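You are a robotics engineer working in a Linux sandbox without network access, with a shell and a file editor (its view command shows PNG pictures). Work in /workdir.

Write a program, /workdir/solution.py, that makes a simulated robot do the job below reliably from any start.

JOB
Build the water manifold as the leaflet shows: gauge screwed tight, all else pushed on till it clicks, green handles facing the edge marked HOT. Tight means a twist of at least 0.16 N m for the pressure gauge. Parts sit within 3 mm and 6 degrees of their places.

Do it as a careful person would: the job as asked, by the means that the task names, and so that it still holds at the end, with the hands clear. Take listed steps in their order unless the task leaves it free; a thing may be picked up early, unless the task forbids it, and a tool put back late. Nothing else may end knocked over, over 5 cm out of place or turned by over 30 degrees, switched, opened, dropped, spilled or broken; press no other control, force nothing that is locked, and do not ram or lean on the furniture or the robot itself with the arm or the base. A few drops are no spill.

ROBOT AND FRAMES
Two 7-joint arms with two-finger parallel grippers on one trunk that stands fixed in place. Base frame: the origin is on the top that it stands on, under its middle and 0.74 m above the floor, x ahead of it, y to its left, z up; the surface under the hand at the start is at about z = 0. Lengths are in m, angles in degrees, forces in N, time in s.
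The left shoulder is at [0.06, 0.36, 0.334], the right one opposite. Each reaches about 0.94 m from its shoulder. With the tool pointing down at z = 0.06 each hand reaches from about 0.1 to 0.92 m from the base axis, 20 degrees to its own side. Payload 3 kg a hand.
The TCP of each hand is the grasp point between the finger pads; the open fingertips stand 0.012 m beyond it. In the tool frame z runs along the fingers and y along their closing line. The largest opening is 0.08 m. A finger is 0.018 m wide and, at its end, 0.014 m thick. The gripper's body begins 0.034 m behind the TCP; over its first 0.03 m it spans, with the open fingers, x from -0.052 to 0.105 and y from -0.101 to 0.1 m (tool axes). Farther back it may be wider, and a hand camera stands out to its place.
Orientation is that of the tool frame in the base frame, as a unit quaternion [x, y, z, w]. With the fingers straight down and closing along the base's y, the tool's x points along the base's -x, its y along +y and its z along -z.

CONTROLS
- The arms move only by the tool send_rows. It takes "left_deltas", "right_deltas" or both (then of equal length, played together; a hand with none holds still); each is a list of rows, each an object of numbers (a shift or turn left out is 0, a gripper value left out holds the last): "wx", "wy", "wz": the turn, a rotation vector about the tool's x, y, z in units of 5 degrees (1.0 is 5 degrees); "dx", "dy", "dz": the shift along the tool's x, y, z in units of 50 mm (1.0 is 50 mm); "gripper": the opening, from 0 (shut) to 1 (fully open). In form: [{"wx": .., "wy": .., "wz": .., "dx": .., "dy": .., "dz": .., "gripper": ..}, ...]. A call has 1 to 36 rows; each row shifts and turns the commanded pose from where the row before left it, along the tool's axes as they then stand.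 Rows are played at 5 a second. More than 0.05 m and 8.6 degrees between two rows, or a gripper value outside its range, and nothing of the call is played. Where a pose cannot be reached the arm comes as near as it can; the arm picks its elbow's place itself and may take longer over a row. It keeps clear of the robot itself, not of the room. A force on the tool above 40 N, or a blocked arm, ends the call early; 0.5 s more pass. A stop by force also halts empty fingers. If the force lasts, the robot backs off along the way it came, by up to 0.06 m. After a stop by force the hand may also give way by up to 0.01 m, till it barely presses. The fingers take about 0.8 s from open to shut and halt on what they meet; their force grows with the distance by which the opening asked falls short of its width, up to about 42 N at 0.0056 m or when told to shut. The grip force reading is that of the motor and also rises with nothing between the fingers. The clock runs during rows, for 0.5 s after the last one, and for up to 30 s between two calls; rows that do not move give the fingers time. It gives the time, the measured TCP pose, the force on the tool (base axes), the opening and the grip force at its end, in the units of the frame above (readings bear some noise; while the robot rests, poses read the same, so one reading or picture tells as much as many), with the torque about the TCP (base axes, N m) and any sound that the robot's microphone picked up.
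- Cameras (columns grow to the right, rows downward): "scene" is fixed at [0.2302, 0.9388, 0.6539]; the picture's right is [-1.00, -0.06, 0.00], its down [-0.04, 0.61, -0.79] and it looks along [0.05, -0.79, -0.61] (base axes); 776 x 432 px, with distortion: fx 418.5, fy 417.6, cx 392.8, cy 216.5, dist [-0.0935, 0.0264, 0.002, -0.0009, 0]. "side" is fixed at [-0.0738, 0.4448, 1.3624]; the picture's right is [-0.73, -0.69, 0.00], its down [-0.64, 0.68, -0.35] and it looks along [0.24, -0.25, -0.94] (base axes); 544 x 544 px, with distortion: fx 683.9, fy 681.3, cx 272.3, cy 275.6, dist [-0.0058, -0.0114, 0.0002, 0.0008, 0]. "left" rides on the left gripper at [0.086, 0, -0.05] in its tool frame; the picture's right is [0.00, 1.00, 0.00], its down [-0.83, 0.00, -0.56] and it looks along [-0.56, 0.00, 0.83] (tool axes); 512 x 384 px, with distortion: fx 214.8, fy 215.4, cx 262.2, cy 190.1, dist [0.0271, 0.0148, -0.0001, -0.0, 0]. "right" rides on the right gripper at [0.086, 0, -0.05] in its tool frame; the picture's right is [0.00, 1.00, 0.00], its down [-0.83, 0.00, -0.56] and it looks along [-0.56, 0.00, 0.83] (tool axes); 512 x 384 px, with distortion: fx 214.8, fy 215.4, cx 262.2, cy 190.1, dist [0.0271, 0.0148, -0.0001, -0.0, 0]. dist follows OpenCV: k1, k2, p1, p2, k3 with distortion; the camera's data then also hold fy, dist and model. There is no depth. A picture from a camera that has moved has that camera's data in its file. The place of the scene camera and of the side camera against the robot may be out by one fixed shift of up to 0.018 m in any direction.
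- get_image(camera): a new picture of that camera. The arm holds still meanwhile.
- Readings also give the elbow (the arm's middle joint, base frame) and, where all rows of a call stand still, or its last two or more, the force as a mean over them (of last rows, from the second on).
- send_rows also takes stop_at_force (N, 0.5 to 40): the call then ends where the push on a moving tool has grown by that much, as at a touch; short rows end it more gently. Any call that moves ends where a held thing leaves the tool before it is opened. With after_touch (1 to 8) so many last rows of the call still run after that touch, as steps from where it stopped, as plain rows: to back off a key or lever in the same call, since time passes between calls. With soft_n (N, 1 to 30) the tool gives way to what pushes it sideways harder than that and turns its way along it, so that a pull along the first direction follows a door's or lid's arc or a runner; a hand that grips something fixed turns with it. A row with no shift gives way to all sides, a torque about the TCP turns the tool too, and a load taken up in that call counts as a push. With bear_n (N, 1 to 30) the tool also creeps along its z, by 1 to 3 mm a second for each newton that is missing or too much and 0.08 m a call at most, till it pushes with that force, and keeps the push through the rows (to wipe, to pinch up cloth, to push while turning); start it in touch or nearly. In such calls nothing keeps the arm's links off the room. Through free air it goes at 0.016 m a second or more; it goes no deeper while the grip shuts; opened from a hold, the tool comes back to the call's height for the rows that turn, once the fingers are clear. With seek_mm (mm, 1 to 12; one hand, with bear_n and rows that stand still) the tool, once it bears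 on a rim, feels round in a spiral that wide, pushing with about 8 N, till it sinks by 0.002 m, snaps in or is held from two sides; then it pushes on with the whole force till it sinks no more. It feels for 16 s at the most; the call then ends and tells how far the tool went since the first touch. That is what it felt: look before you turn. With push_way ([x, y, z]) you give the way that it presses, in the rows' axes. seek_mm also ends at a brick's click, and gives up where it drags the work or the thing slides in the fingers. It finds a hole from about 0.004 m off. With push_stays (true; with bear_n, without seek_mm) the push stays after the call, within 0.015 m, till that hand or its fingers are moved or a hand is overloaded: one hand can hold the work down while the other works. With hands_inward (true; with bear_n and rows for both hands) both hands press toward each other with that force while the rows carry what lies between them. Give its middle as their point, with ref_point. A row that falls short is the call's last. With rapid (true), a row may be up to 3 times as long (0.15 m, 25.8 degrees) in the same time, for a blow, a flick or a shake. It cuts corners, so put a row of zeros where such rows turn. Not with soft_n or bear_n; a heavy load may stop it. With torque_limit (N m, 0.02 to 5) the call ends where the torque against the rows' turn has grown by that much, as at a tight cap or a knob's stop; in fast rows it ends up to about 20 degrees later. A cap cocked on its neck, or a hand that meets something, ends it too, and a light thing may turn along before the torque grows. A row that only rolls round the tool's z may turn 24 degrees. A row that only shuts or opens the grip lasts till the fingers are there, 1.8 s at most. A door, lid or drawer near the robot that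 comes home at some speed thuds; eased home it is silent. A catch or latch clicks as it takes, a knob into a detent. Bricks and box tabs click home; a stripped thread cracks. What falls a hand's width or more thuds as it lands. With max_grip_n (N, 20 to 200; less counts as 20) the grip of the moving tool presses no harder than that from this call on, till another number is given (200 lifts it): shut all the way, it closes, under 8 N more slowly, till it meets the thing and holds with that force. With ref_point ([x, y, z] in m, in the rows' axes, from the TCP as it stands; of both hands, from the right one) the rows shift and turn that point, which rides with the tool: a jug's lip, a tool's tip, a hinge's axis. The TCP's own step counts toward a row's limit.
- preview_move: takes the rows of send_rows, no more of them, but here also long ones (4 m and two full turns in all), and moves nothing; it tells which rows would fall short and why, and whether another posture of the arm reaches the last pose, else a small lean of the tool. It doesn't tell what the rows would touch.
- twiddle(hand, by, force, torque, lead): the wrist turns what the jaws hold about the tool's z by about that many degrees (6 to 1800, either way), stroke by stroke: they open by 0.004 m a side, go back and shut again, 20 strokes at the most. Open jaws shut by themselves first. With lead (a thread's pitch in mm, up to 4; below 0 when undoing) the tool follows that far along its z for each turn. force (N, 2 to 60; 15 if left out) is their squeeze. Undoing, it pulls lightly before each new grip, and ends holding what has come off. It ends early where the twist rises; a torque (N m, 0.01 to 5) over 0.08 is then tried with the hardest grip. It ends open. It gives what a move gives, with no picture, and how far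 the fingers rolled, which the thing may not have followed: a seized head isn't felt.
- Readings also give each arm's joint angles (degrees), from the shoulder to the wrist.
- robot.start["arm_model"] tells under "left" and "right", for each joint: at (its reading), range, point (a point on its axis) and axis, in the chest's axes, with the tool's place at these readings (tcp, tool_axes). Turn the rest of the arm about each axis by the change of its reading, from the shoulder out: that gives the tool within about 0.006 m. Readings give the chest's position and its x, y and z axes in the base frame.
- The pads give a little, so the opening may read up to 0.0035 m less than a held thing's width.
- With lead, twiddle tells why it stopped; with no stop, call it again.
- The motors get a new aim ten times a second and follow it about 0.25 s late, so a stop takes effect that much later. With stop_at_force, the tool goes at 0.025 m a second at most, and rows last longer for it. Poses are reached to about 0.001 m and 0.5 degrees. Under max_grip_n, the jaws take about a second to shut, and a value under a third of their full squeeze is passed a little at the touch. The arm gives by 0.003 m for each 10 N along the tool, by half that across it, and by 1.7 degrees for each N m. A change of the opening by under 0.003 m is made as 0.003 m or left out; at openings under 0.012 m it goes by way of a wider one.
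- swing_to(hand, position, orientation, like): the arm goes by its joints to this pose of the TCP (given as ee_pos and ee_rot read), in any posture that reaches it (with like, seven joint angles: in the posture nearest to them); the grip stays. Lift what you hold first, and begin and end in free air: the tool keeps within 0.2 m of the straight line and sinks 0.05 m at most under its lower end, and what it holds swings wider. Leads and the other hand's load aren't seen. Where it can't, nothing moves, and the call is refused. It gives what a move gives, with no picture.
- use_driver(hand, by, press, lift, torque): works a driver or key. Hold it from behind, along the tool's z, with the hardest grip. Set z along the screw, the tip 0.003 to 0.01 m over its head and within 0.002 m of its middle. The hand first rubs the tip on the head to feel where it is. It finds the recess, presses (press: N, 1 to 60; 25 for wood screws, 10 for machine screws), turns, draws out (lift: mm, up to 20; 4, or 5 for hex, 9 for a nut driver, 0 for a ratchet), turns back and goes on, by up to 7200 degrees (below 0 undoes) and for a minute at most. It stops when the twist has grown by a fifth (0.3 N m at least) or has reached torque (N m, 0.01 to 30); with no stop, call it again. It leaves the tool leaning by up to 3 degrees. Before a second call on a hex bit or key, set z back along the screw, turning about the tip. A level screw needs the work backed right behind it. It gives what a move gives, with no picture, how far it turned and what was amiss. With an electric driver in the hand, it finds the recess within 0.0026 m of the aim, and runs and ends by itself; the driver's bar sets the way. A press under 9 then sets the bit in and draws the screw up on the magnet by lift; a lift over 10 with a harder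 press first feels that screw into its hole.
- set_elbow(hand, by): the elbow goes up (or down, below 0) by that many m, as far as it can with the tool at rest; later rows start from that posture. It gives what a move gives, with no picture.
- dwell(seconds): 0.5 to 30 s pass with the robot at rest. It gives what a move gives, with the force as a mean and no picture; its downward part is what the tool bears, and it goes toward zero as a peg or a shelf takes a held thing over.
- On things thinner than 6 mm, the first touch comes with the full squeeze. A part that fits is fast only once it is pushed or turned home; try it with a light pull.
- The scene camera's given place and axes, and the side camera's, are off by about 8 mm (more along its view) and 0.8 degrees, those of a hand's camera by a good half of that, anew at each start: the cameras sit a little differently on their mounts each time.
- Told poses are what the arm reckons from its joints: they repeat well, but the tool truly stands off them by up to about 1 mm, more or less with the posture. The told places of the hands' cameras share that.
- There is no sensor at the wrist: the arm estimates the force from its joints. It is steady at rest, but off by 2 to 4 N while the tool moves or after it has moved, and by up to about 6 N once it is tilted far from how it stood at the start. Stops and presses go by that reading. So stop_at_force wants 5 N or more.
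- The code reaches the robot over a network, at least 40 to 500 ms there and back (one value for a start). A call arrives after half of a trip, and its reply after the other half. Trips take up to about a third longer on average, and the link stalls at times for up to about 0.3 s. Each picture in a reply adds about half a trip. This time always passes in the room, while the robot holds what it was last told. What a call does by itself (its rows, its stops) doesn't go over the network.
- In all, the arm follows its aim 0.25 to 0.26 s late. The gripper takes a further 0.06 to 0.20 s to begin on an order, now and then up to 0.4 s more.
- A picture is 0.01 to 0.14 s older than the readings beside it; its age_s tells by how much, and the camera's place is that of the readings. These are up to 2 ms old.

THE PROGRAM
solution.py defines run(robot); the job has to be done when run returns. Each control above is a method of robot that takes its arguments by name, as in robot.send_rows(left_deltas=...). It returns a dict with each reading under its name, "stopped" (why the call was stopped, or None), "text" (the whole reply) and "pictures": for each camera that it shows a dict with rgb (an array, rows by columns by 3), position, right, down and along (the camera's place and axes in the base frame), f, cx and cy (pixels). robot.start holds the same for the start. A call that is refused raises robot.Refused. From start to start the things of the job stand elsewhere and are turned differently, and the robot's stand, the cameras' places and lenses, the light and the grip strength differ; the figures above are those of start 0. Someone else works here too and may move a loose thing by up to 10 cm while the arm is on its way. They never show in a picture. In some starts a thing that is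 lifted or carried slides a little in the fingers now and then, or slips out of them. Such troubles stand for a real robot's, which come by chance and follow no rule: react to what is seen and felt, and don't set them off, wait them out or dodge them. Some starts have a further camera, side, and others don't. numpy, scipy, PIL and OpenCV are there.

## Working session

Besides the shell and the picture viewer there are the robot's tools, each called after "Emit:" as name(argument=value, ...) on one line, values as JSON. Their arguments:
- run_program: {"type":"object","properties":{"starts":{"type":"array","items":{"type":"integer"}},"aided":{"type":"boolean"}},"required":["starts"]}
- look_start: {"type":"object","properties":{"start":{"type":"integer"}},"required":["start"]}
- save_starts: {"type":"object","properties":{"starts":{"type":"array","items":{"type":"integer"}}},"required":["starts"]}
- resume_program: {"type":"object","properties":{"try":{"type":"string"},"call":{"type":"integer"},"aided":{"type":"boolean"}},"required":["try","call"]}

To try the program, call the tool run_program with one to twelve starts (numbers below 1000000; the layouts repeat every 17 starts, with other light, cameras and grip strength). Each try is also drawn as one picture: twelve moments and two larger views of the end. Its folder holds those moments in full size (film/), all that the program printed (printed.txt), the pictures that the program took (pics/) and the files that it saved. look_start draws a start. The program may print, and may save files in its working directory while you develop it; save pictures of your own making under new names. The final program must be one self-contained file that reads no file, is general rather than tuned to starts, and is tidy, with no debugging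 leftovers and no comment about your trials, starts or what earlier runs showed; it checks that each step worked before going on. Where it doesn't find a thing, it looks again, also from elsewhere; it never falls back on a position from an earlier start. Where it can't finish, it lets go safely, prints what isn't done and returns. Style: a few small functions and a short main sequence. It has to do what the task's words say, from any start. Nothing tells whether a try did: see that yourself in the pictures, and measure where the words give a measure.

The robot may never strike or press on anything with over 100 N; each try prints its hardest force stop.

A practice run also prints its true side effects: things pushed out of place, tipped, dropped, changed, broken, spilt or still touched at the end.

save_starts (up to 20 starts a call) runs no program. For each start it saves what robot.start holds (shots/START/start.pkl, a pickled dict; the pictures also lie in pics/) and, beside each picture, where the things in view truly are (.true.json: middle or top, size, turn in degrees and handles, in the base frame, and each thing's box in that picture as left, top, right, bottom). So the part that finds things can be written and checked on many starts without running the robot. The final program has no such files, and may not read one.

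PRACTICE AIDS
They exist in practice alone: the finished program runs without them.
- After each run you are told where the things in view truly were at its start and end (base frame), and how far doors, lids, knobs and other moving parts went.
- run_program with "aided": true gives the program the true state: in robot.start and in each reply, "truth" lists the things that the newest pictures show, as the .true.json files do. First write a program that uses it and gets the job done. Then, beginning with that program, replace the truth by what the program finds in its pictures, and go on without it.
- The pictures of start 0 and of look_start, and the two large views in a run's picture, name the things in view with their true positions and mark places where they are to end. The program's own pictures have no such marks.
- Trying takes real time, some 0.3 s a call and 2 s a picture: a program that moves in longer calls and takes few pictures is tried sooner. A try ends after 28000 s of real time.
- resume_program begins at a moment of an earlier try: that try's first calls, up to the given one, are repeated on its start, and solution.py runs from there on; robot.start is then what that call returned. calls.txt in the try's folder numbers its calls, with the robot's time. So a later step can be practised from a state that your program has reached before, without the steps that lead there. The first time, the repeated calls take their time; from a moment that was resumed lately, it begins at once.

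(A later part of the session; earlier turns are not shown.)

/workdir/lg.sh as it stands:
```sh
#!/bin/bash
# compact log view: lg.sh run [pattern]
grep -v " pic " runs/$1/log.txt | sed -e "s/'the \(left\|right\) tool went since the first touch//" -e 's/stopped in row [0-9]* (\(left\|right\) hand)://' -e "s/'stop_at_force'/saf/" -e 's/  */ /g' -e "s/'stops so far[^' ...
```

Emit:
run_program(starts=[112,113,114,115,116,119], aided=true)

```text
start 112: the program ran to its end; ended at 1127 s after 704 calls; force stops 0; side effects: none; picture: runs/045_start112/film.png
truly, at the start (base frame, m): copper hammer arrestor middle [0.235, -0.195, 0.053], turned -98.0 degrees; green-handled valve middle [0.144, 0.079, 0.03], turned -97.0 degrees; red pipe stub middle [0.23, 0.58, 0.05], turned -90.0 degrees; brass end stop middle [0.16, 0.44, 0.015], turned -115.0 degrees; green-handled valve middle [0.198, -0.117, 0.03], turned -119.0 degrees; red pipe stub middle [0.285, 0.53, 0.05], turned -90.0 degrees; green-handled valve middle [0.425, -0.09, 0.03], turned -112.0 degrees; red pipe stub middle [0.34, 0.58, 0.05], turned -90.0 degrees; brass end stop middle [0.277, 0.476, 0.015], turned -85.0 degrees; copper hammer arrestor middle [0.3, -0.195, 0.053], turned -98.0 degrees; green-handled valve middle [0.263, -0.103, 0.03], turned -126.0 degrees; blue pipe stub middle [0.23, 0.53, 0.05], turned -90.0 degrees; green-handled valve middle [0.349, -0.063, 0.03], turned -103.0 degrees; blue pipe stub middle [0.285, 0.58, 0.05], turned -90.0 degrees; green-handled valve middle [0.346, -0.127, 0.03], turned -72.0 degrees; blue pipe stub middle [0.34, 0.53, 0.05], turned -90.0 degrees
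truly, at the end (base frame, m): copper hammer arrestor middle [0.267, 0.335, 0.113], turned -113.0 degrees; green-handled valve middle [0.357, 0.161, 0.09], turned -89.0 degrees; red pipe stub middle [0.268, 0.102, 0.15], turned -134.0 degrees; brass end stop middle [0.267, 0.219, 0.075], turned -11.0 degrees; green-handled valve middle [0.262, 0.161, 0.09], turned -91.0 degrees; red pipe stub middle [0.268, 0.161, 0.15], turned -119.0 degrees; green-handled valve middle [0.358, 0.277, 0.09], turned -90.0 degrees; red pipe stub middle [0.267, 0.276, 0.15], turned -131.0 degrees; brass end stop middle [0.267, 0.045, 0.075], turned 155.0 degrees; copper hammer arrestor middle [0.363, 0.335, 0.113], turned -98.0 degrees; green-handled valve middle [0.262, 0.103, 0.09], turned -91.0 degrees; blue pipe stub middle [0.363, 0.161, 0.15], turned -135.0 degrees; green-handled valve middle [0.357, 0.219, 0.09], turned -89.0 degrees; blue pipe stub middle [0.363, 0.219, 0.15], turned -150.0 degrees; green-handled valve middle [0.261, 0.277, 0.09], turned -90.0 degrees; blue pipe stub middle [0.364, 0.277, 0.15], turned -150.0 degrees
Not done: nothing

start 113: the program ran to its end; ended at 1452 s after 825 calls; force stops 1, the hardest at 40 N; side effects: none; picture: runs/045_start113/film.png
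truly, at the start (base frame, m): copper hammer arrestor middle [0.235, -0.195, 0.053], turned -98.0 degrees; green-handled valve middle [0.092, 0.02, 0.03], turned -95.0 degrees; red pipe stub middle [0.23, 0.58, 0.05], turned -90.0 degrees; brass end stop middle [0.193, 0.449, 0.015], turned -86.0 degrees; green-handled valve middle [0.187, -0.053, 0.03], turned -96.0 degrees; red pipe stub middle [0.285, 0.53, 0.05], turned -90.0 degrees; green-handled valve middle [0.286, -0.044, 0.03], turned -88.0 degrees; red pipe stub middle [0.34, 0.58, 0.05], turned -90.0 degrees; brass end stop middle [0.422, 0.427, 0.015], turned -97.0 degrees; copper hammer arrestor middle [0.3, -0.195, 0.053], turned -98.0 degrees; green-handled valve middle [0.242, -0.108, 0.03], turned -116.0 degrees; blue pipe stub middle [0.23, 0.53, 0.05], turned -90.0 degrees; green-handled valve middle [0.411, -0.066, 0.03], turned -56.0 degrees; blue pipe stub middle [0.285, 0.58, 0.05], turned -90.0 degrees; green-handled valve middle [0.316, -0.115, 0.03], turned -73.0 degrees; blue pipe stub middle [0.34, 0.53, 0.05], turned -90.0 degrees
truly, at the end (base frame, m): copper hammer arrestor middle [0.267, 0.335, 0.113], turned -128.0 degrees; green-handled valve middle [0.262, 0.277, 0.09], turned -89.0 degrees; red pipe stub middle [0.267, 0.102, 0.15], turned -135.0 degrees; brass end stop middle [0.267, 0.045, 0.075], turned 166.0 degrees; green-handled valve middle [0.357, 0.219, 0.09], turned -90.0 degrees; red pipe stub middle [0.267, 0.161, 0.15], turned -120.0 degrees; green-handled valve middle [0.261, 0.103, 0.09], turned -90.0 degrees; red pipe stub middle [0.268, 0.277, 0.15], turned -110.0 degrees; brass end stop middle [0.363, 0.103, 0.075], turned -81.0 degrees; copper hammer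 arrestor middle [0.363, 0.335, 0.113], turned -101.0 degrees; green-handled valve middle [0.261, 0.161, 0.09], turned -91.0 degrees; blue pipe stub middle [0.363, 0.161, 0.15], turned -142.0 degrees; green-handled valve middle [0.357, 0.161, 0.09], turned -90.0 degrees; blue pipe stub middle [0.363, 0.219, 0.15], turned -150.0 degrees; green-handled valve middle [0.357, 0.277, 0.09], turned -91.0 degrees; blue pipe stub middle [0.363, 0.277, 0.15], turned -150.0 degrees
Setback: the gauge slipped out of the left hand
Setback: the right hand met something
Not done: nothing

start 114: the program ran to its end; ended at 1115 s after 666 calls; force stops 0; side effects: none; picture: runs/045_start114/film.png
truly, at the start (base frame, m): copper hammer arrestor middle [0.235, -0.195, 0.053], turned -98.0 degrees; green-handled valve middle [0.126, -0.051, 0.03], turned -126.0 degrees; red pipe stub middle [0.23, 0.58, 0.05], turned -90.0 degrees; brass end stop middle [0.211, 0.472, 0.015], turned -86.0 degrees; green-handled valve middle [0.2, -0.096, 0.03], turned -104.0 degrees; red pipe stub middle [0.285, 0.53, 0.05], turned -90.0 degrees; green-handled valve middle [0.263, -0.067, 0.03], turned -96.0 degrees; red pipe stub middle [0.34, 0.58, 0.05], turned -90.0 degrees; brass end stop middle [0.281, 0.437, 0.015], turned -62.0 degrees; copper hammer arrestor middle [0.3, -0.195, 0.053], turned -98.0 degrees; green-handled valve middle [0.263, -0.123, 0.03], turned -119.0 degrees; blue pipe stub middle [0.23, 0.53, 0.05], turned -90.0 degrees; green-handled valve middle [0.455, -0.075, 0.03], turned -122.0 degrees; blue pipe stub middle [0.285, 0.58, 0.05], turned -90.0 degrees; green-handled valve middle [0.351, -0.092, 0.03], turned -83.0 degrees; blue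 pipe stub middle [0.34, 0.53, 0.05], turned -90.0 degrees
truly, at the end (base frame, m): copper hammer arrestor middle [0.267, 0.335, 0.113], turned -114.0 degrees; green-handled valve middle [0.357, 0.219, 0.09], turned -88.0 degrees; red pipe stub middle [0.267, 0.103, 0.15], turned -135.0 degrees; brass end stop middle [0.267, 0.219, 0.075], turned -53.0 degrees; green-handled valve middle [0.261, 0.103, 0.09], turned -92.0 degrees; red pipe stub middle [0.267, 0.161, 0.15], turned -120.0 degrees; green-handled valve middle [0.261, 0.277, 0.09], turned -90.0 degrees; red pipe stub middle [0.267, 0.277, 0.15], turned -111.0 degrees; brass end stop middle [0.267, 0.045, 0.075], turned 163.0 degrees; copper hammer arrestor middle [0.363, 0.335, 0.113], turned -99.0 degrees; green-handled valve middle [0.261, 0.161, 0.09], turned -89.0 degrees; blue pipe stub middle [0.363, 0.161, 0.15], turned -135.0 degrees; green-handled valve middle [0.357, 0.277, 0.09], turned -90.0 degrees; blue pipe stub middle [0.363, 0.218, 0.15], turned -151.0 degrees; green-handled valve middle [0.357, 0.161, 0.09], turned -90.0 degrees; blue pipe stub middle [0.363, 0.277, 0.15], turned -151.0 degrees
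Not done: nothing

start 115: the program ran to its end; ended at 1324 s after 695 calls; force stops 0; side effects: none; picture: runs/045_start115/film.png
truly, at the start (base frame, m): copper hammer arrestor middle [0.235, -0.195, 0.053], turned -98.0 degrees; green-handled valve middle [0.144, -0.025, 0.03], turned -121.0 degrees; red pipe stub middle [0.23, 0.58, 0.05], turned -90.0 degrees; brass end stop middle [0.16, 0.459, 0.015], turned -124.0 degrees; green-handled valve middle [0.093, -0.085, 0.03], turned -89.0 degrees; red pipe stub middle [0.285, 0.53, 0.05], turned -90.0 degrees; green-handled valve middle [0.306, -0.055, 0.03], turned -69.0 degrees; red pipe stub middle [0.34, 0.58, 0.05], turned -90.0 degrees; brass end stop middle [0.284, 0.469, 0.015], turned -65.0 degrees; copper hammer arrestor middle [0.3, -0.195, 0.053], turned -98.0 degrees; green-handled valve middle [0.217, -0.066, 0.03], turned -116.0 degrees; blue pipe stub middle [0.23, 0.53, 0.05], turned -90.0 degrees; green-handled valve middle [0.477, 0.044, 0.03], turned -105.0 degrees; blue pipe stub middle [0.285, 0.58, 0.05], turned -90.0 degrees; green-handled valve middle [0.399, -0.096, 0.03], turned -99.0 degrees; blue pipe stub middle [0.34, 0.53, 0.05], turned -90.0 degrees
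truly, at the end (base frame, m): copper hammer arrestor middle [0.267, 0.335, 0.113], turned -113.0 degrees; green-handled valve middle [0.357, 0.219, 0.09], turned -90.0 degrees; red pipe stub middle [0.268, 0.103, 0.15], turned -135.0 degrees; brass end stop middle [0.267, 0.219, 0.075], turned 4.0 degrees; green-handled valve middle [0.357, 0.161, 0.09], turned -90.0 degrees; red pipe stub middle [0.268, 0.161, 0.15], turned -120.0 degrees; green-handled valve middle [0.261, 0.161, 0.09], turned -90.0 degrees; red pipe stub middle [0.266, 0.277, 0.15], turned -130.0 degrees; brass end stop middle [0.267, 0.045, 0.075], turned 40.0 degrees; copper hammer arrestor middle [0.363, 0.335, 0.113], turned -99.0 degrees; green-handled valve middle [0.261, 0.103, 0.09], turned -92.0 degrees; blue pipe stub middle [0.363, 0.161, 0.15], turned -135.0 degrees; green-handled valve middle [0.261, 0.277, 0.09], turned -90.0 degrees; blue pipe stub middle [0.363, 0.219, 0.15], turned -150.0 degrees; green-handled valve middle [0.357, 0.277, 0.09], turned -90.0 degrees; blue pipe stub middle [0.363, 0.277, 0.15], turned -150.0 degrees
Setback: the arrestor is not where it was
Not done: nothing

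start 116: the program ran to its end; ended at 1426 s after 710 calls; force stops 0; side effects: none; picture: runs/045_start116/film.png
truly, at the start (base frame, m): copper hammer arrestor middle [0.235, -0.195, 0.053], turned -98.0 degrees; green-handled valve middle [0.126, -0.035, 0.03], turned -72.0 degrees; red pipe stub middle [0.23, 0.58, 0.05], turned -90.0 degrees; brass end stop middle [0.145, 0.455, 0.015], turned -58.0 degrees; green-handled valve middle [0.191, -0.073, 0.03], turned -99.0 degrees; red pipe stub middle [0.285, 0.53, 0.05], turned -90.0 degrees; green-handled valve middle [0.291, -0.062, 0.03], turned -83.0 degrees; red pipe stub middle [0.34, 0.58, 0.05], turned -90.0 degrees; brass end stop middle [0.265, 0.451, 0.015], turned -77.0 degrees; copper hammer arrestor middle [0.3, -0.195, 0.053], turned -98.0 degrees; green-handled valve middle [0.282, -0.125, 0.03], turned -105.0 degrees; blue pipe stub middle [0.23, 0.53, 0.05], turned -90.0 degrees; green-handled valve middle [0.429, -0.086, 0.03], turned -122.0 degrees; blue pipe stub middle [0.285, 0.58, 0.05], turned -90.0 degrees; green-handled valve middle [0.45, -0.028, 0.03], turned -63.0 degrees; blue pipe stub middle [0.34, 0.53, 0.05], turned -90.0 degrees
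truly, at the end (base frame, m): copper hammer arrestor middle [0.267, 0.335, 0.113], turned -113.0 degrees; green-handled valve middle [0.261, 0.277, 0.09], turned -89.0 degrees; red pipe stub middle [0.267, 0.104, 0.15], turned -135.0 degrees; brass end stop middle [0.267, 0.045, 0.075], turned 60.0 degrees; green-handled valve middle [0.261, 0.161, 0.09], turned -89.0 degrees; red pipe stub middle [0.267, 0.162, 0.15], turned -120.0 degrees; green-handled valve middle [0.357, 0.219, 0.09], turned -90.0 degrees; red pipe stub middle [0.267, 0.278, 0.15], turned -130.0 degrees; brass end stop middle [0.267, 0.219, 0.075], turned -17.0 degrees; copper hammer arrestor middle [0.363, 0.335, 0.113], turned -99.0 degrees; green-handled valve middle [0.261, 0.103, 0.09], turned -91.0 degrees; blue pipe stub middle [0.362, 0.161, 0.15], turned -135.0 degrees; green-handled valve middle [0.357, 0.277, 0.09], turned -90.0 degrees; blue pipe stub middle [0.363, 0.22, 0.15], turned -150.0 degrees; green-handled valve middle [0.357, 0.161, 0.09], turned -89.0 degrees; blue pipe stub middle [0.363, 0.278, 0.15], turned -150.0 degrees
Not done: nothing

start 119: the program ran to its end; ended at 1533 s after 812 calls; force stops 0; side effects: none; picture: runs/045_start119/film.png
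truly, at the start (base frame, m): copper hammer arrestor middle [0.235, -0.195, 0.053], turned -98.0 degrees; green-handled valve middle [0.144, -0.061, 0.03], turned -78.0 degrees; red pipe stub middle [0.23, 0.58, 0.05], turned -90.0 degrees; brass end stop middle [0.167, 0.455, 0.015], turned -112.0 degrees; green-handled valve middle [0.167, -0.128, 0.03], turned -65.0 degrees; red pipe stub middle [0.285, 0.53, 0.05], turned -90.0 degrees; green-handled valve middle [0.234, -0.092, 0.03], turned -103.0 degrees; red pipe stub middle [0.34, 0.58, 0.05], turned -90.0 degrees; brass end stop middle [0.266, 0.434, 0.015], turned -106.0 degrees; copper hammer arrestor middle [0.3, -0.195, 0.053], turned -98.0 degrees; green-handled valve middle [0.294, -0.106, 0.03], turned -69.0 degrees; blue pipe stub middle [0.23, 0.53, 0.05], turned -90.0 degrees; green-handled valve middle [0.302, -0.047, 0.03], turned -84.0 degrees; blue pipe stub middle [0.285, 0.58, 0.05], turned -90.0 degrees; green-handled valve middle [0.368, -0.067, 0.03], turned -73.0 degrees; blue pipe stub middle [0.34, 0.53, 0.05], turned -90.0 degrees
truly, at the end (base frame, m): copper hammer arrestor middle [0.267, 0.335, 0.113], turned -114.0 degrees; green-handled valve middle [0.357, 0.219, 0.09], turned -90.0 degrees; red pipe stub middle [0.267, 0.103, 0.15], turned -135.0 degrees; brass end stop middle [0.267, 0.219, 0.075], turned 82.0 degrees; green-handled valve middle [0.261, 0.103, 0.09], turned -88.0 degrees; red pipe stub middle [0.267, 0.161, 0.15], turned -120.0 degrees; green-handled valve middle [0.357, 0.161, 0.09], turned -90.0 degrees; red pipe stub middle [0.267, 0.277, 0.15], turned -130.0 degrees; brass end stop middle [0.267, 0.045, 0.075], turned 134.0 degrees; copper hammer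 arrestor middle [0.363, 0.335, 0.113], turned -98.0 degrees; green-handled valve middle [0.261, 0.277, 0.09], turned -89.0 degrees; blue pipe stub middle [0.362, 0.161, 0.15], turned -156.0 degrees; green-handled valve middle [0.261, 0.161, 0.09], turned -91.0 degrees; blue pipe stub middle [0.363, 0.219, 0.15], turned -150.0 degrees; green-handled valve middle [0.357, 0.277, 0.09], turned -90.0 degrees; blue pipe stub middle [0.363, 0.277, 0.15], turned -150.0 degrees
Setback: the valve slipped out of the left hand
Setback: the valve slipped out of the left hand
Not done: nothing
```

```bash
cd /workdir; ./lg.sh 045_start113 . 210 | grep -B9 -A14 'TROUBLE' | cut -c1-210 | head -75
```

```text
## stock 18
54 send l g0.83 t96 [170.3 19.8 142.2] F [-0.9 -0.1 1.7] w 0.066 0.0 
## hover gauge 0.525 [ 0.369 -0.195 0.008] | est [ 369.3 -195.4 8. ] 90.0
59 send l t101 [ 369.7 -195.1 101. ] F [-0.8 -0.9 -0.3] w 0.066 0.0 
60 send l {saf: 12} t104 [ 369.5 -195.5 46.1] F [-1.7 0.1 2.8] w 0.066 0.1 
61 send l g0.00 t106 [ 369.5 -195.4 46. ] F [-1.7 0.1 3. ] w 0.0491 31.5 
62 send l {saf: 12} t109 [ 369.1 -194.9 100.9] F [ 0.3 -0.1 -0.9] w 0.0491 31.7 
## fit left gauge on cold port 6
65 swin l t113 [377.3 -16.8 143.2] F [-1. 0.6 0.5] w 0.0 24.7 ['stopped (left hand): the held thing left the tool']
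## TROUBLE the gauge slipped out of the left hand 
## frames gauge 29162
## rough gauge 0.548 [ 0.346 -0.042 0.026] 54.0
## frames gauge 5775
## found gauge 0.546 mid [346.8 -41.6 26.3] axis [ 0.45 -0.67 0.59] x [ 0.29 -0.51 -0.81]
## found gauge 0.235 mid [343. -30.2 25. ] axis [ 0.48 -0.88 0. ] x [ 0. 0. -1.]
## found gauge 0.169 mid [333.5 -45. 26.3] axis [ 0.04 -0.81 0.59] x [-0.11 -0.59 -0.8 ]
## found gauge 0.153 mid [311.8 -36.2 25. ] axis [-0.77 -0.64 0. ] x [ 0. -0. -1.]
## odd []
86 send r g0.83 t188 [ 481.8 -360.2 428.3] F [1.8 0.4 0.7] w 0.066 0.1 
## hover gauge 0.575 [ 0.33 -0.017 0.005] | est [327.3 -19. 4.9] 36.3 true ed valve [286. -44. 30.] -88.0 0
95 send r t201 [347.1 -42.8 96.9] F [ 1.4 -1.2 1. ] w 0.066 0.1 
96 send r {saf: 12} t204 [347.6 -42.7 30.3] F [ 0. -0.5 1.1] w 0.066 0.0 [' FORCE']
## TROUBLE the right hand met something 
97 send r {saf: 24} t207 [346.9 -42.6 79.9] F [1.1 0. 0.1] w 0.066 0.1 
## frames gauge 51997
## rough gauge 0.575 [ 0.346 -0.041 0.026] 54.0
## frames gauge 8554
## found gauge 0.563 mid [346.4 -41.2 26.3] axis [ 0.46 -0.67 0.59] x [ 0.29 -0.51 -0.81]
## found gauge 0.23 mid [343. -31.5 25. ] axis [ 0.48 -0.88 0. ] x [ 0. 0. -1.]
## found gauge 0.165 mid [338.4 -27.3 26.4] axis [ 0.11 -0.9 -0.41] x [ 0.07 0.42 -0.9 ]
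## found gauge 0.161 mid [316.1 -35.3 25. ] axis [-0.69 -0.72 0. ] x [-0. 0. -1.]
## odd []
119 send r g0.52 t285 [337.7 -66.7 112.6] F [-0.4 -0.4 0.8] w 0.0421 0.0 
## hover valve 0.437 [ 0.415 -0.063 0. ] | est [415. -63.4 0. ] -52.1 true ed valve [411. -67. 30.] -52.0 0
124 send r t294 [415. -63.2 109.9] F [ 0.1 -1.1 -0.2] w 0.0421 0.1 
125 send r {saf: 12} t297 [414.6 -63.3 39.8] F [-0.2 -0.1 0.8] w 0.0421 0.0 
126 send r g0.00 t298 [414.6 -63.3 40. ] F [0. 0. 1.1] w 0.0263 31.8 
```

```bash
cd /workdir && ./lg.sh 045_start113 . 200 | sed -n '36,110p' | grep -v 'found\|frames\|odd' | cut -c1-170; ./lg.sh 045_start113 'stopped|above 40|force on' 260
```

```text
124 send r t294 [415. -63.2 109.9] F [ 0.1 -1.1 -0.2] w 0.0421 0.1 
125 send r {saf: 12} t297 [414.6 -63.3 39.8] F [-0.2 -0.1 0.8] w 0.0421 0.0 
126 send r g0.00 t298 [414.6 -63.3 40. ] F [0. 0. 1.1] w 0.0263 31.8 
127 send r {saf: 12} t302 [414.8 -63.7 109.7] F [-0.6 -0.3 -2. ] w 0.0263 32.3 
## shift valve 0.5 0.0 0.449
## load valve TRUE [ 0.2 -0.6 -0.3] 0 tilt 0
## put down [ 0.504 -0.13 0. ] 0.146
132 send r {saf: 12} t308 [ 503.4 -130. 49.6] F [ 0.6 0.7 -0.2] w 0.0263 32.0 
133 send r {saf: 6} t310 [ 504.2 -129.6 39.9] F [ 0.6 0.5 -0.2] w 0.0263 32.2 [' FORCE']
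134 send r g0.52 t311 [ 504.1 -129.7 39.8] F [ 0.4 1. -0.6] w 0.0424 0.0 
135 send r {saf: 24} t315 [ 503.6 -130.2 109.6] F [ 1. -0.9 -0.3] w 0.0424 0.0 
## followed [ 0.504 -0.13 0. ] 0.58 | est [ 503.4 -129.8 -0. ] 269.1 true ed valve [ 499. -130. 30.] -90.0 0
138 send r g0.52 t320 [ 576. -129.6 140.7] F [ 1. -0.1 -0.5] w 0.0424 0.1 
## hover valve 0.415 [ 0.321 -0.113 0. ] | est [ 321.6 -113.4 0. ] -75.2 true ed valve [ 316. -115. 30.] -73.0 0
142 send r t325 [ 321.6 -113.6 110.3] F [ 1.4 -0.3 0.2] w 0.0424 0.0 
143 send r {saf: 12} t328 [ 321. -113.5 39.9] F [ 1. 1.2 -0.6] w 0.0424 0.1 
144 send r g0.00 t329 [ 321. -113.5 40. ] F [ 0.9 1.3 -0.6] w 0.0265 32.4 
145 send r {saf: 12} t333 [ 321.1 -113.5 109.9] F [ 0.6 -1.4 -1.4] w 0.0265 32.3 
## shift valve 1.5 0.0 0.391
## load valve TRUE [ 0.3 -0.3 -0.1] 2 tilt 0
## put down [ 0.484 -0.23 0. ] 0.121
151 send r {saf: 12} t340 [ 483.6 -229.8 49.8] F [ 2.5 -0.9 0.2] w 0.0265 32.0 
152 send r {saf: 6} t342 [ 483.7 -230. 39.9] F [ 1.4 -0.7 1.7] w 0.0265 32.0 [' FORCE']
153 send r g0.52 t344 [ 483.7 -230. 39.9] F [ 1.5 -0.6 1.4] w 0.0424 0.1 
154 send r {saf: 24} t347 [ 482.9 -230. 109.5] F [ 1. -0.4 -0.4] w 0.0424 0.0 
## followed [ 0.484 -0.23 0. ] 0.562 | est [ 483.8 -229.8 0. ] -87.5 true ed valve [ 479. -231. 30.] -88.0 0
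157 send l g0.83 t350 [290.6 734.6 365.2] F [ 1.2 -0.3 0.8] w 0.066 0.1 
## hover gauge 0.56 [ 0.33 -0.017 0.005] | est [330. -16.8 4.9] 29.1 true ed valve [286. -44. 30.] -88.0 0
166 send l t363 [346. -42.6 97.3] F [ 2.1 -0.4 0.1] w 0.066 0.1 
167 send l {saf: 12} t367 [347.3 -42.6 27.6] F [ 0.5 -1.2 1.8] w 0.066 0.0 
168 send l g0.00 t368 [346.8 -42.4 27.2] F [-0.1 0.7 1. ] w 0.0494 31.7 
169 send l {saf: 12} t372 [347.2 -42.2 97.5] F [ 1.1 -1.6 -3.2] w 0.0494 32.0 
## shift gauge -0.5 0.0 0.524
## load gauge 
## put down [ 0.369 -0.195 0.008] 0.058
175 send l {saf: 12} t380 [ 369.5 -195.2 76.1] F [0.4 0.2 1.3] w 0.0494 31.9 
176 send l {saf: 6} t384 [ 370. -195.2 45.6] F [-1.3 1.2 2.2] w 0.0494 31.9 [' FORCE']
177 send l g0.83 t385 [ 370. -195.2 45.5] F [-1.3 0.8 1.9] w 0.0655 0.0 
178 send l {saf: 24} t388 [ 370.2 -194.7 115.8] F [-1.4 1.1 0.3] w 0.0655 0.0 
## followed [ 0.369 -0.195 0.008] 0.534 | est [ 368.4 -195.7 8. ] 90.0
180 send l g0.83 t390 [ 370.1 -194.7 115.6] F [-1.2 1. 0.3] w 0.0655 0.1 
## TREE 3
## hover gauge 0.54 [ 0.368 -0.196 0.008] | est [ 368.1 -196.2 8. ] 90.0
186 send l t399 [ 368.3 -196. 100.7] F [ 1.8 -0.9 1.7] w 0.0655 0.0 
187 send l {saf: 12} t402 [ 368.1 -196. 46. ] F [-0.5 0. 0.4] w 0.0655 0.0 
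188 send l g0.00 t404 [ 367.8 -196. 46. ] F [-0.5 -0.2 0. ] w 0.0494 31.5 
189 send l {saf: 12} t407 [ 368.1 -195.5 100.8] F [ 0.6 0. -0.6] w 0.0494 32.3 
## fit left gauge on cold port 6
## shift gauge 0.5 0.0 0.559
## load gauge 
195 send l {saf: 12} t414 [362.2 44.7 120.9] F [-2.2 0. 0.4] w 0.0494 31.8 
196 send l {saf: 6} t415 [362.1 45.3 111.9] F [-0.9 -0.2 1.9] w 0.0494 32.6 [' FORCE']
197 send l {'bear_n': 8, 'seek_mm': 4} t426 [362.1 45.3 111.9] F [-2.1 1.7 3.8] w 0.0494 31.9 [: [0.0, 0.0, 0.0]', ' it sank and bears again, or is held from two sides']
TW None ['stopped', 'text', 'time_s', 'chest position', 'chest axes', 'fingers rolled', 'strokes', 'truth', 'pictures']
198 twid l {'by': 720, 'lead': 1.4, 'torque': 0.28} t470 [362.7 45.3 108.9] F [-0.2 -0.6 2.1] w 0.0746 0.1 ['fingers rolled: 720.0', 'strokes: 5']
TW the twist at the wrist rose to the torque asked for ['stopped', 'text', 'time_s', 'chest position', 'chest axes', 'fingers rolled', 'strokes', 'truth', 'pictures']
199 twid l {'by': 1080, 'lead': 1.4, 'torque': 0.28} t532 [363.9 45.9 105.8] F [ 0.8 -1.4 0.8] w 0.0749 0.0 ['fingers rolled: 700.0', 'strokes: 6', 'stopped: the twist at
200 send l g1.00 t533 [363.8 45.9 105.7] F [ 0.8 -1.4 0.5] w 0.0798 0.1 
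201 send l {saf: 24} t535 [363. 45.2 145.8] F [-0.9 -1. -0.8] w 0.0798 0.0 
202 send l g0.52 t538 [363. 45.1 145.9] F [-0.8 -0.4 -1.4] w 0.0419 0.0 
## OFF left [-42. 1. 28. 141. 8. 67. 11.] [ 18. -0. -19. 0. 0. 0. -0.]
## hover end stop 0.391 [0.422 0.426 0. ] | est [421.4 426.1 0. ] 90.0 true end stop [422. 427. 15.] -97.0 0
207 send l t545 [421.6 426.6 87.2] F [-0.9 -0.3 3.6] w 0.0419 0.1 
208 send l {saf: 12} t548 [421.4 426.2 17.3] F [-3. -0.7 2.9] w 0.0419 0.0 
209 send l g0.00 t550 [421.4 426.2 17.3] F [-3. -0.7 2.8] w 0.0263 31.8 
210 send l {saf: 12} t553 [421.3 426.1 86.8] F [-2.8 1.3 0.4] w 0.0263 31.7 
## fit left end stop on cold port 5
## shift end stop 1.5 0.0 0.344
## load end stop TRUE [0.4 0.9 0.3] tilt 0
218 send l {saf: 12} t562 [362.5 102.3 100.7] F [-0.9 -0.1 3.4] w 0.0263 32.2 
219 send l t563 [362.6 102.7 95.9] F [-3.6 0.2 2.8] w 0.0263 31.0 
220 send l t564 [362.7 102.8 92. ] F [-3. -1.3 3.5] w 0.0263 31.7 
221 send l t565 [362.6 102.7 87.7] F [-1.5 -0.1 2.5] w 0.0263 32.1 
222 send l t567 [362.4 102.6 80.5] F [-0.7 0.4 2.4] w 0.0263 31.2 
223 send l t568 [362.8 102.5 78.5] F [-3.3 1.4 13.8] w 0.0263 32.0 
65 swin l t113 [377.3 -16.8 143.2] F [-1. 0.6 0.5] w 0.0 24.7 ['stopped (left hand): the held thing left the tool']
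TW None ['stopped', 'text', 'time_s', 'chest position', 'chest axes', 'fingers rolled', 'strokes', 'truth', 'pictures']
TW the twist at the wrist rose to the torque asked for ['stopped', 'text', 'time_s', 'chest position', 'chest axes', 'fingers rolled', 'strokes', 'truth', 'pictures']
199 twid l {'by': 1080, 'lead': 1.4, 'torque': 0.28} t532 [363.9 45.9 105.8] F [ 0.8 -1.4 0.8] w 0.0749 0.0 ['fingers rolled: 700.0', 'strokes: 6', 'stopped: the twist at the wrist rose to the torque asked for']
415 send r t871 [362.1 161. 100. ] F [ 0.7 -0.8 0.7] w 0.0263 32.1 ['heard: snap', ' the force on the tool passed its limit at 40 N (the readings are from after the stop)']
```

```bash
cd /workdir && ls && cat mkfinal.py && wc -l src/*.py
```

```text
ba.py
bf.py
cal.pkl
cal5.pkl
cm.py
dev.py
dr.py
dry.py
dump.py
e1.py
e10.py
e11.py
e12.py
e2.py
e20.py
e21.py
e3.py
e4.py
e5.py
e6.py
e7.py
e8.py
e9.py
ed.py
endfit.py
endpics.py
ev.py
fake.py
final_v10.py
final_v9.py
geo.py
handles.pkl
hd.py
hd2.py
hovers.pkl
hv.py
hv2.py
hv3.py
hv4.py
ih.py
ih10.py
ih2.py
ih3.py
ih4.py
ih5.py
ih6.py
ih7.py
ih8.py
ih9.py
inhand.pkl
inhand5.pkl
kin.py
kin2.py
kinpart.py
leaf.pkl
leafpics.pkl
lf.py
lg.sh
log.txt
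maps2d.pkl
mk.sh
mkfinal.py
mont.py
o1.txt
o2.txt
ov.py
p1.py
p1.txt
p2.py
p2.txt
p3.py
p4.py
p5.py
p5lib.py
p6.py
p7.py
p8.py
pics
plib.py
runs
short.py
shots
slides.py
solution.py
src
src_v1
src_v10
src_v2
src_v3
src_v4
src_v5
src_v6
src_v7
src_v8
src_v9
start0
sticks.pkl
sv.py
t.py
t1.txt
t10.py
t11.py
t12.py
t13.py
t14.py
t15.py
t16.py
t17.py
t18.py
t19.py
t2.py
t2.txt
t20.py
t21.py
t22.py
t23.py
t24.py
t25.py
t26.py
t27.py
t28.py
t3.py
t4.py
t5.py
t6.py
t7.py
t8.py
t9.py
tplan.py
tt.py
v
x1.py
x2.py
x3.py
x4.py
x5.py
import glob, re, ast, builtins
text = "".join(open(f).read() for f in sorted(glob.glob("src/[0-8]*.py")))
lines = [l for l in text.split("\n") if not re.match(r"\s*note(_\w+)?\(", l)]
text = "\n".join(lines)
text = re.sub(r"\n{1,}(# -{20,} )", r"\n\n\n\1", text).rstrip("\n") + "\n"
tree = ast.parse(text)
open("solution.py", "w").write(text)
# crude lint: unknown names, unused top-level names, unused locals
defined = set(dir(builtins)); used = set(); top = []
for n in ast.walk(tree):
    if isinstance(n, (ast.FunctionDef, ast.ClassDef)): defined.add(n.name); top.append(n.name)
    elif isinstance(n, ast.Name):
        (used if isinstance(n.ctx, ast.Load) else defined).add(n.id)
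    elif isinstance(n, ast.arg): defined.add(n.arg)
    elif isinstance(n, ast.alias): defined.add((n.asname or n.name).split(".")[0]); top.append((n.asname or n.name).split(".")[0])
    elif isinstance(n, ast.ExceptHandler) and n.name: defined.add(n.name)
    elif isinstance(n, ast.Attribute) and isinstance(n.ctx, ast.Load): used.add("." + n.attr)
for n in tree.body:
    if isinstance(n, ast.Assign):
        top += [x.id for t in n.targets for x in ast.walk(t) if isinstance(x, ast.Name)]
print("unknown", sorted(u for u in used if u[0] != "." and u not in defined))
print("unused top", [t for t in top if t not in used and "." + t not in used and not t.startswith("__")])
for f in ast.walk(tree):
    if isinstance(f, ast.FunctionDef):
        st = {x.id for x in ast.walk(f) if isinstance(x, ast.Name) and isinstance(x.ctx, ast.Store)} | {a.arg for a in f.args.args}
        ld = {x.id for x in ast.walk(f) if isinstance(x, ast.Name) and isinstance(x.ctx, ast.Load)}
        if st - ld - {"_", "self"}: print("unused local", f.name, st - ld - {"_", "self"})
stores = {n.attr for n in ast.walk(tree) if isinstance(n, ast.Attribute) and isinstance(n.ctx, ast.Store)}
print("unused attrs", [a for a in stores if "." + a not in used])
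print("lines", text.count("\n"), "max width", max(map(len, text.split("\n"))), "over 130:", sum(len(l) > 130 for l in text.split("\n")))
   23 src/00_head.py
  105 src/10_kin.py
  111 src/20_body.py
  265 src/30_sight.py
  289 src/35_parts.py
  216 src/40_arm.py
  228 src/50_bench.py
  239 src/60_plan.py
  255 src/70_work.py
   83 src/80_main.py
   55 src/90_log.py
 1869 total
```

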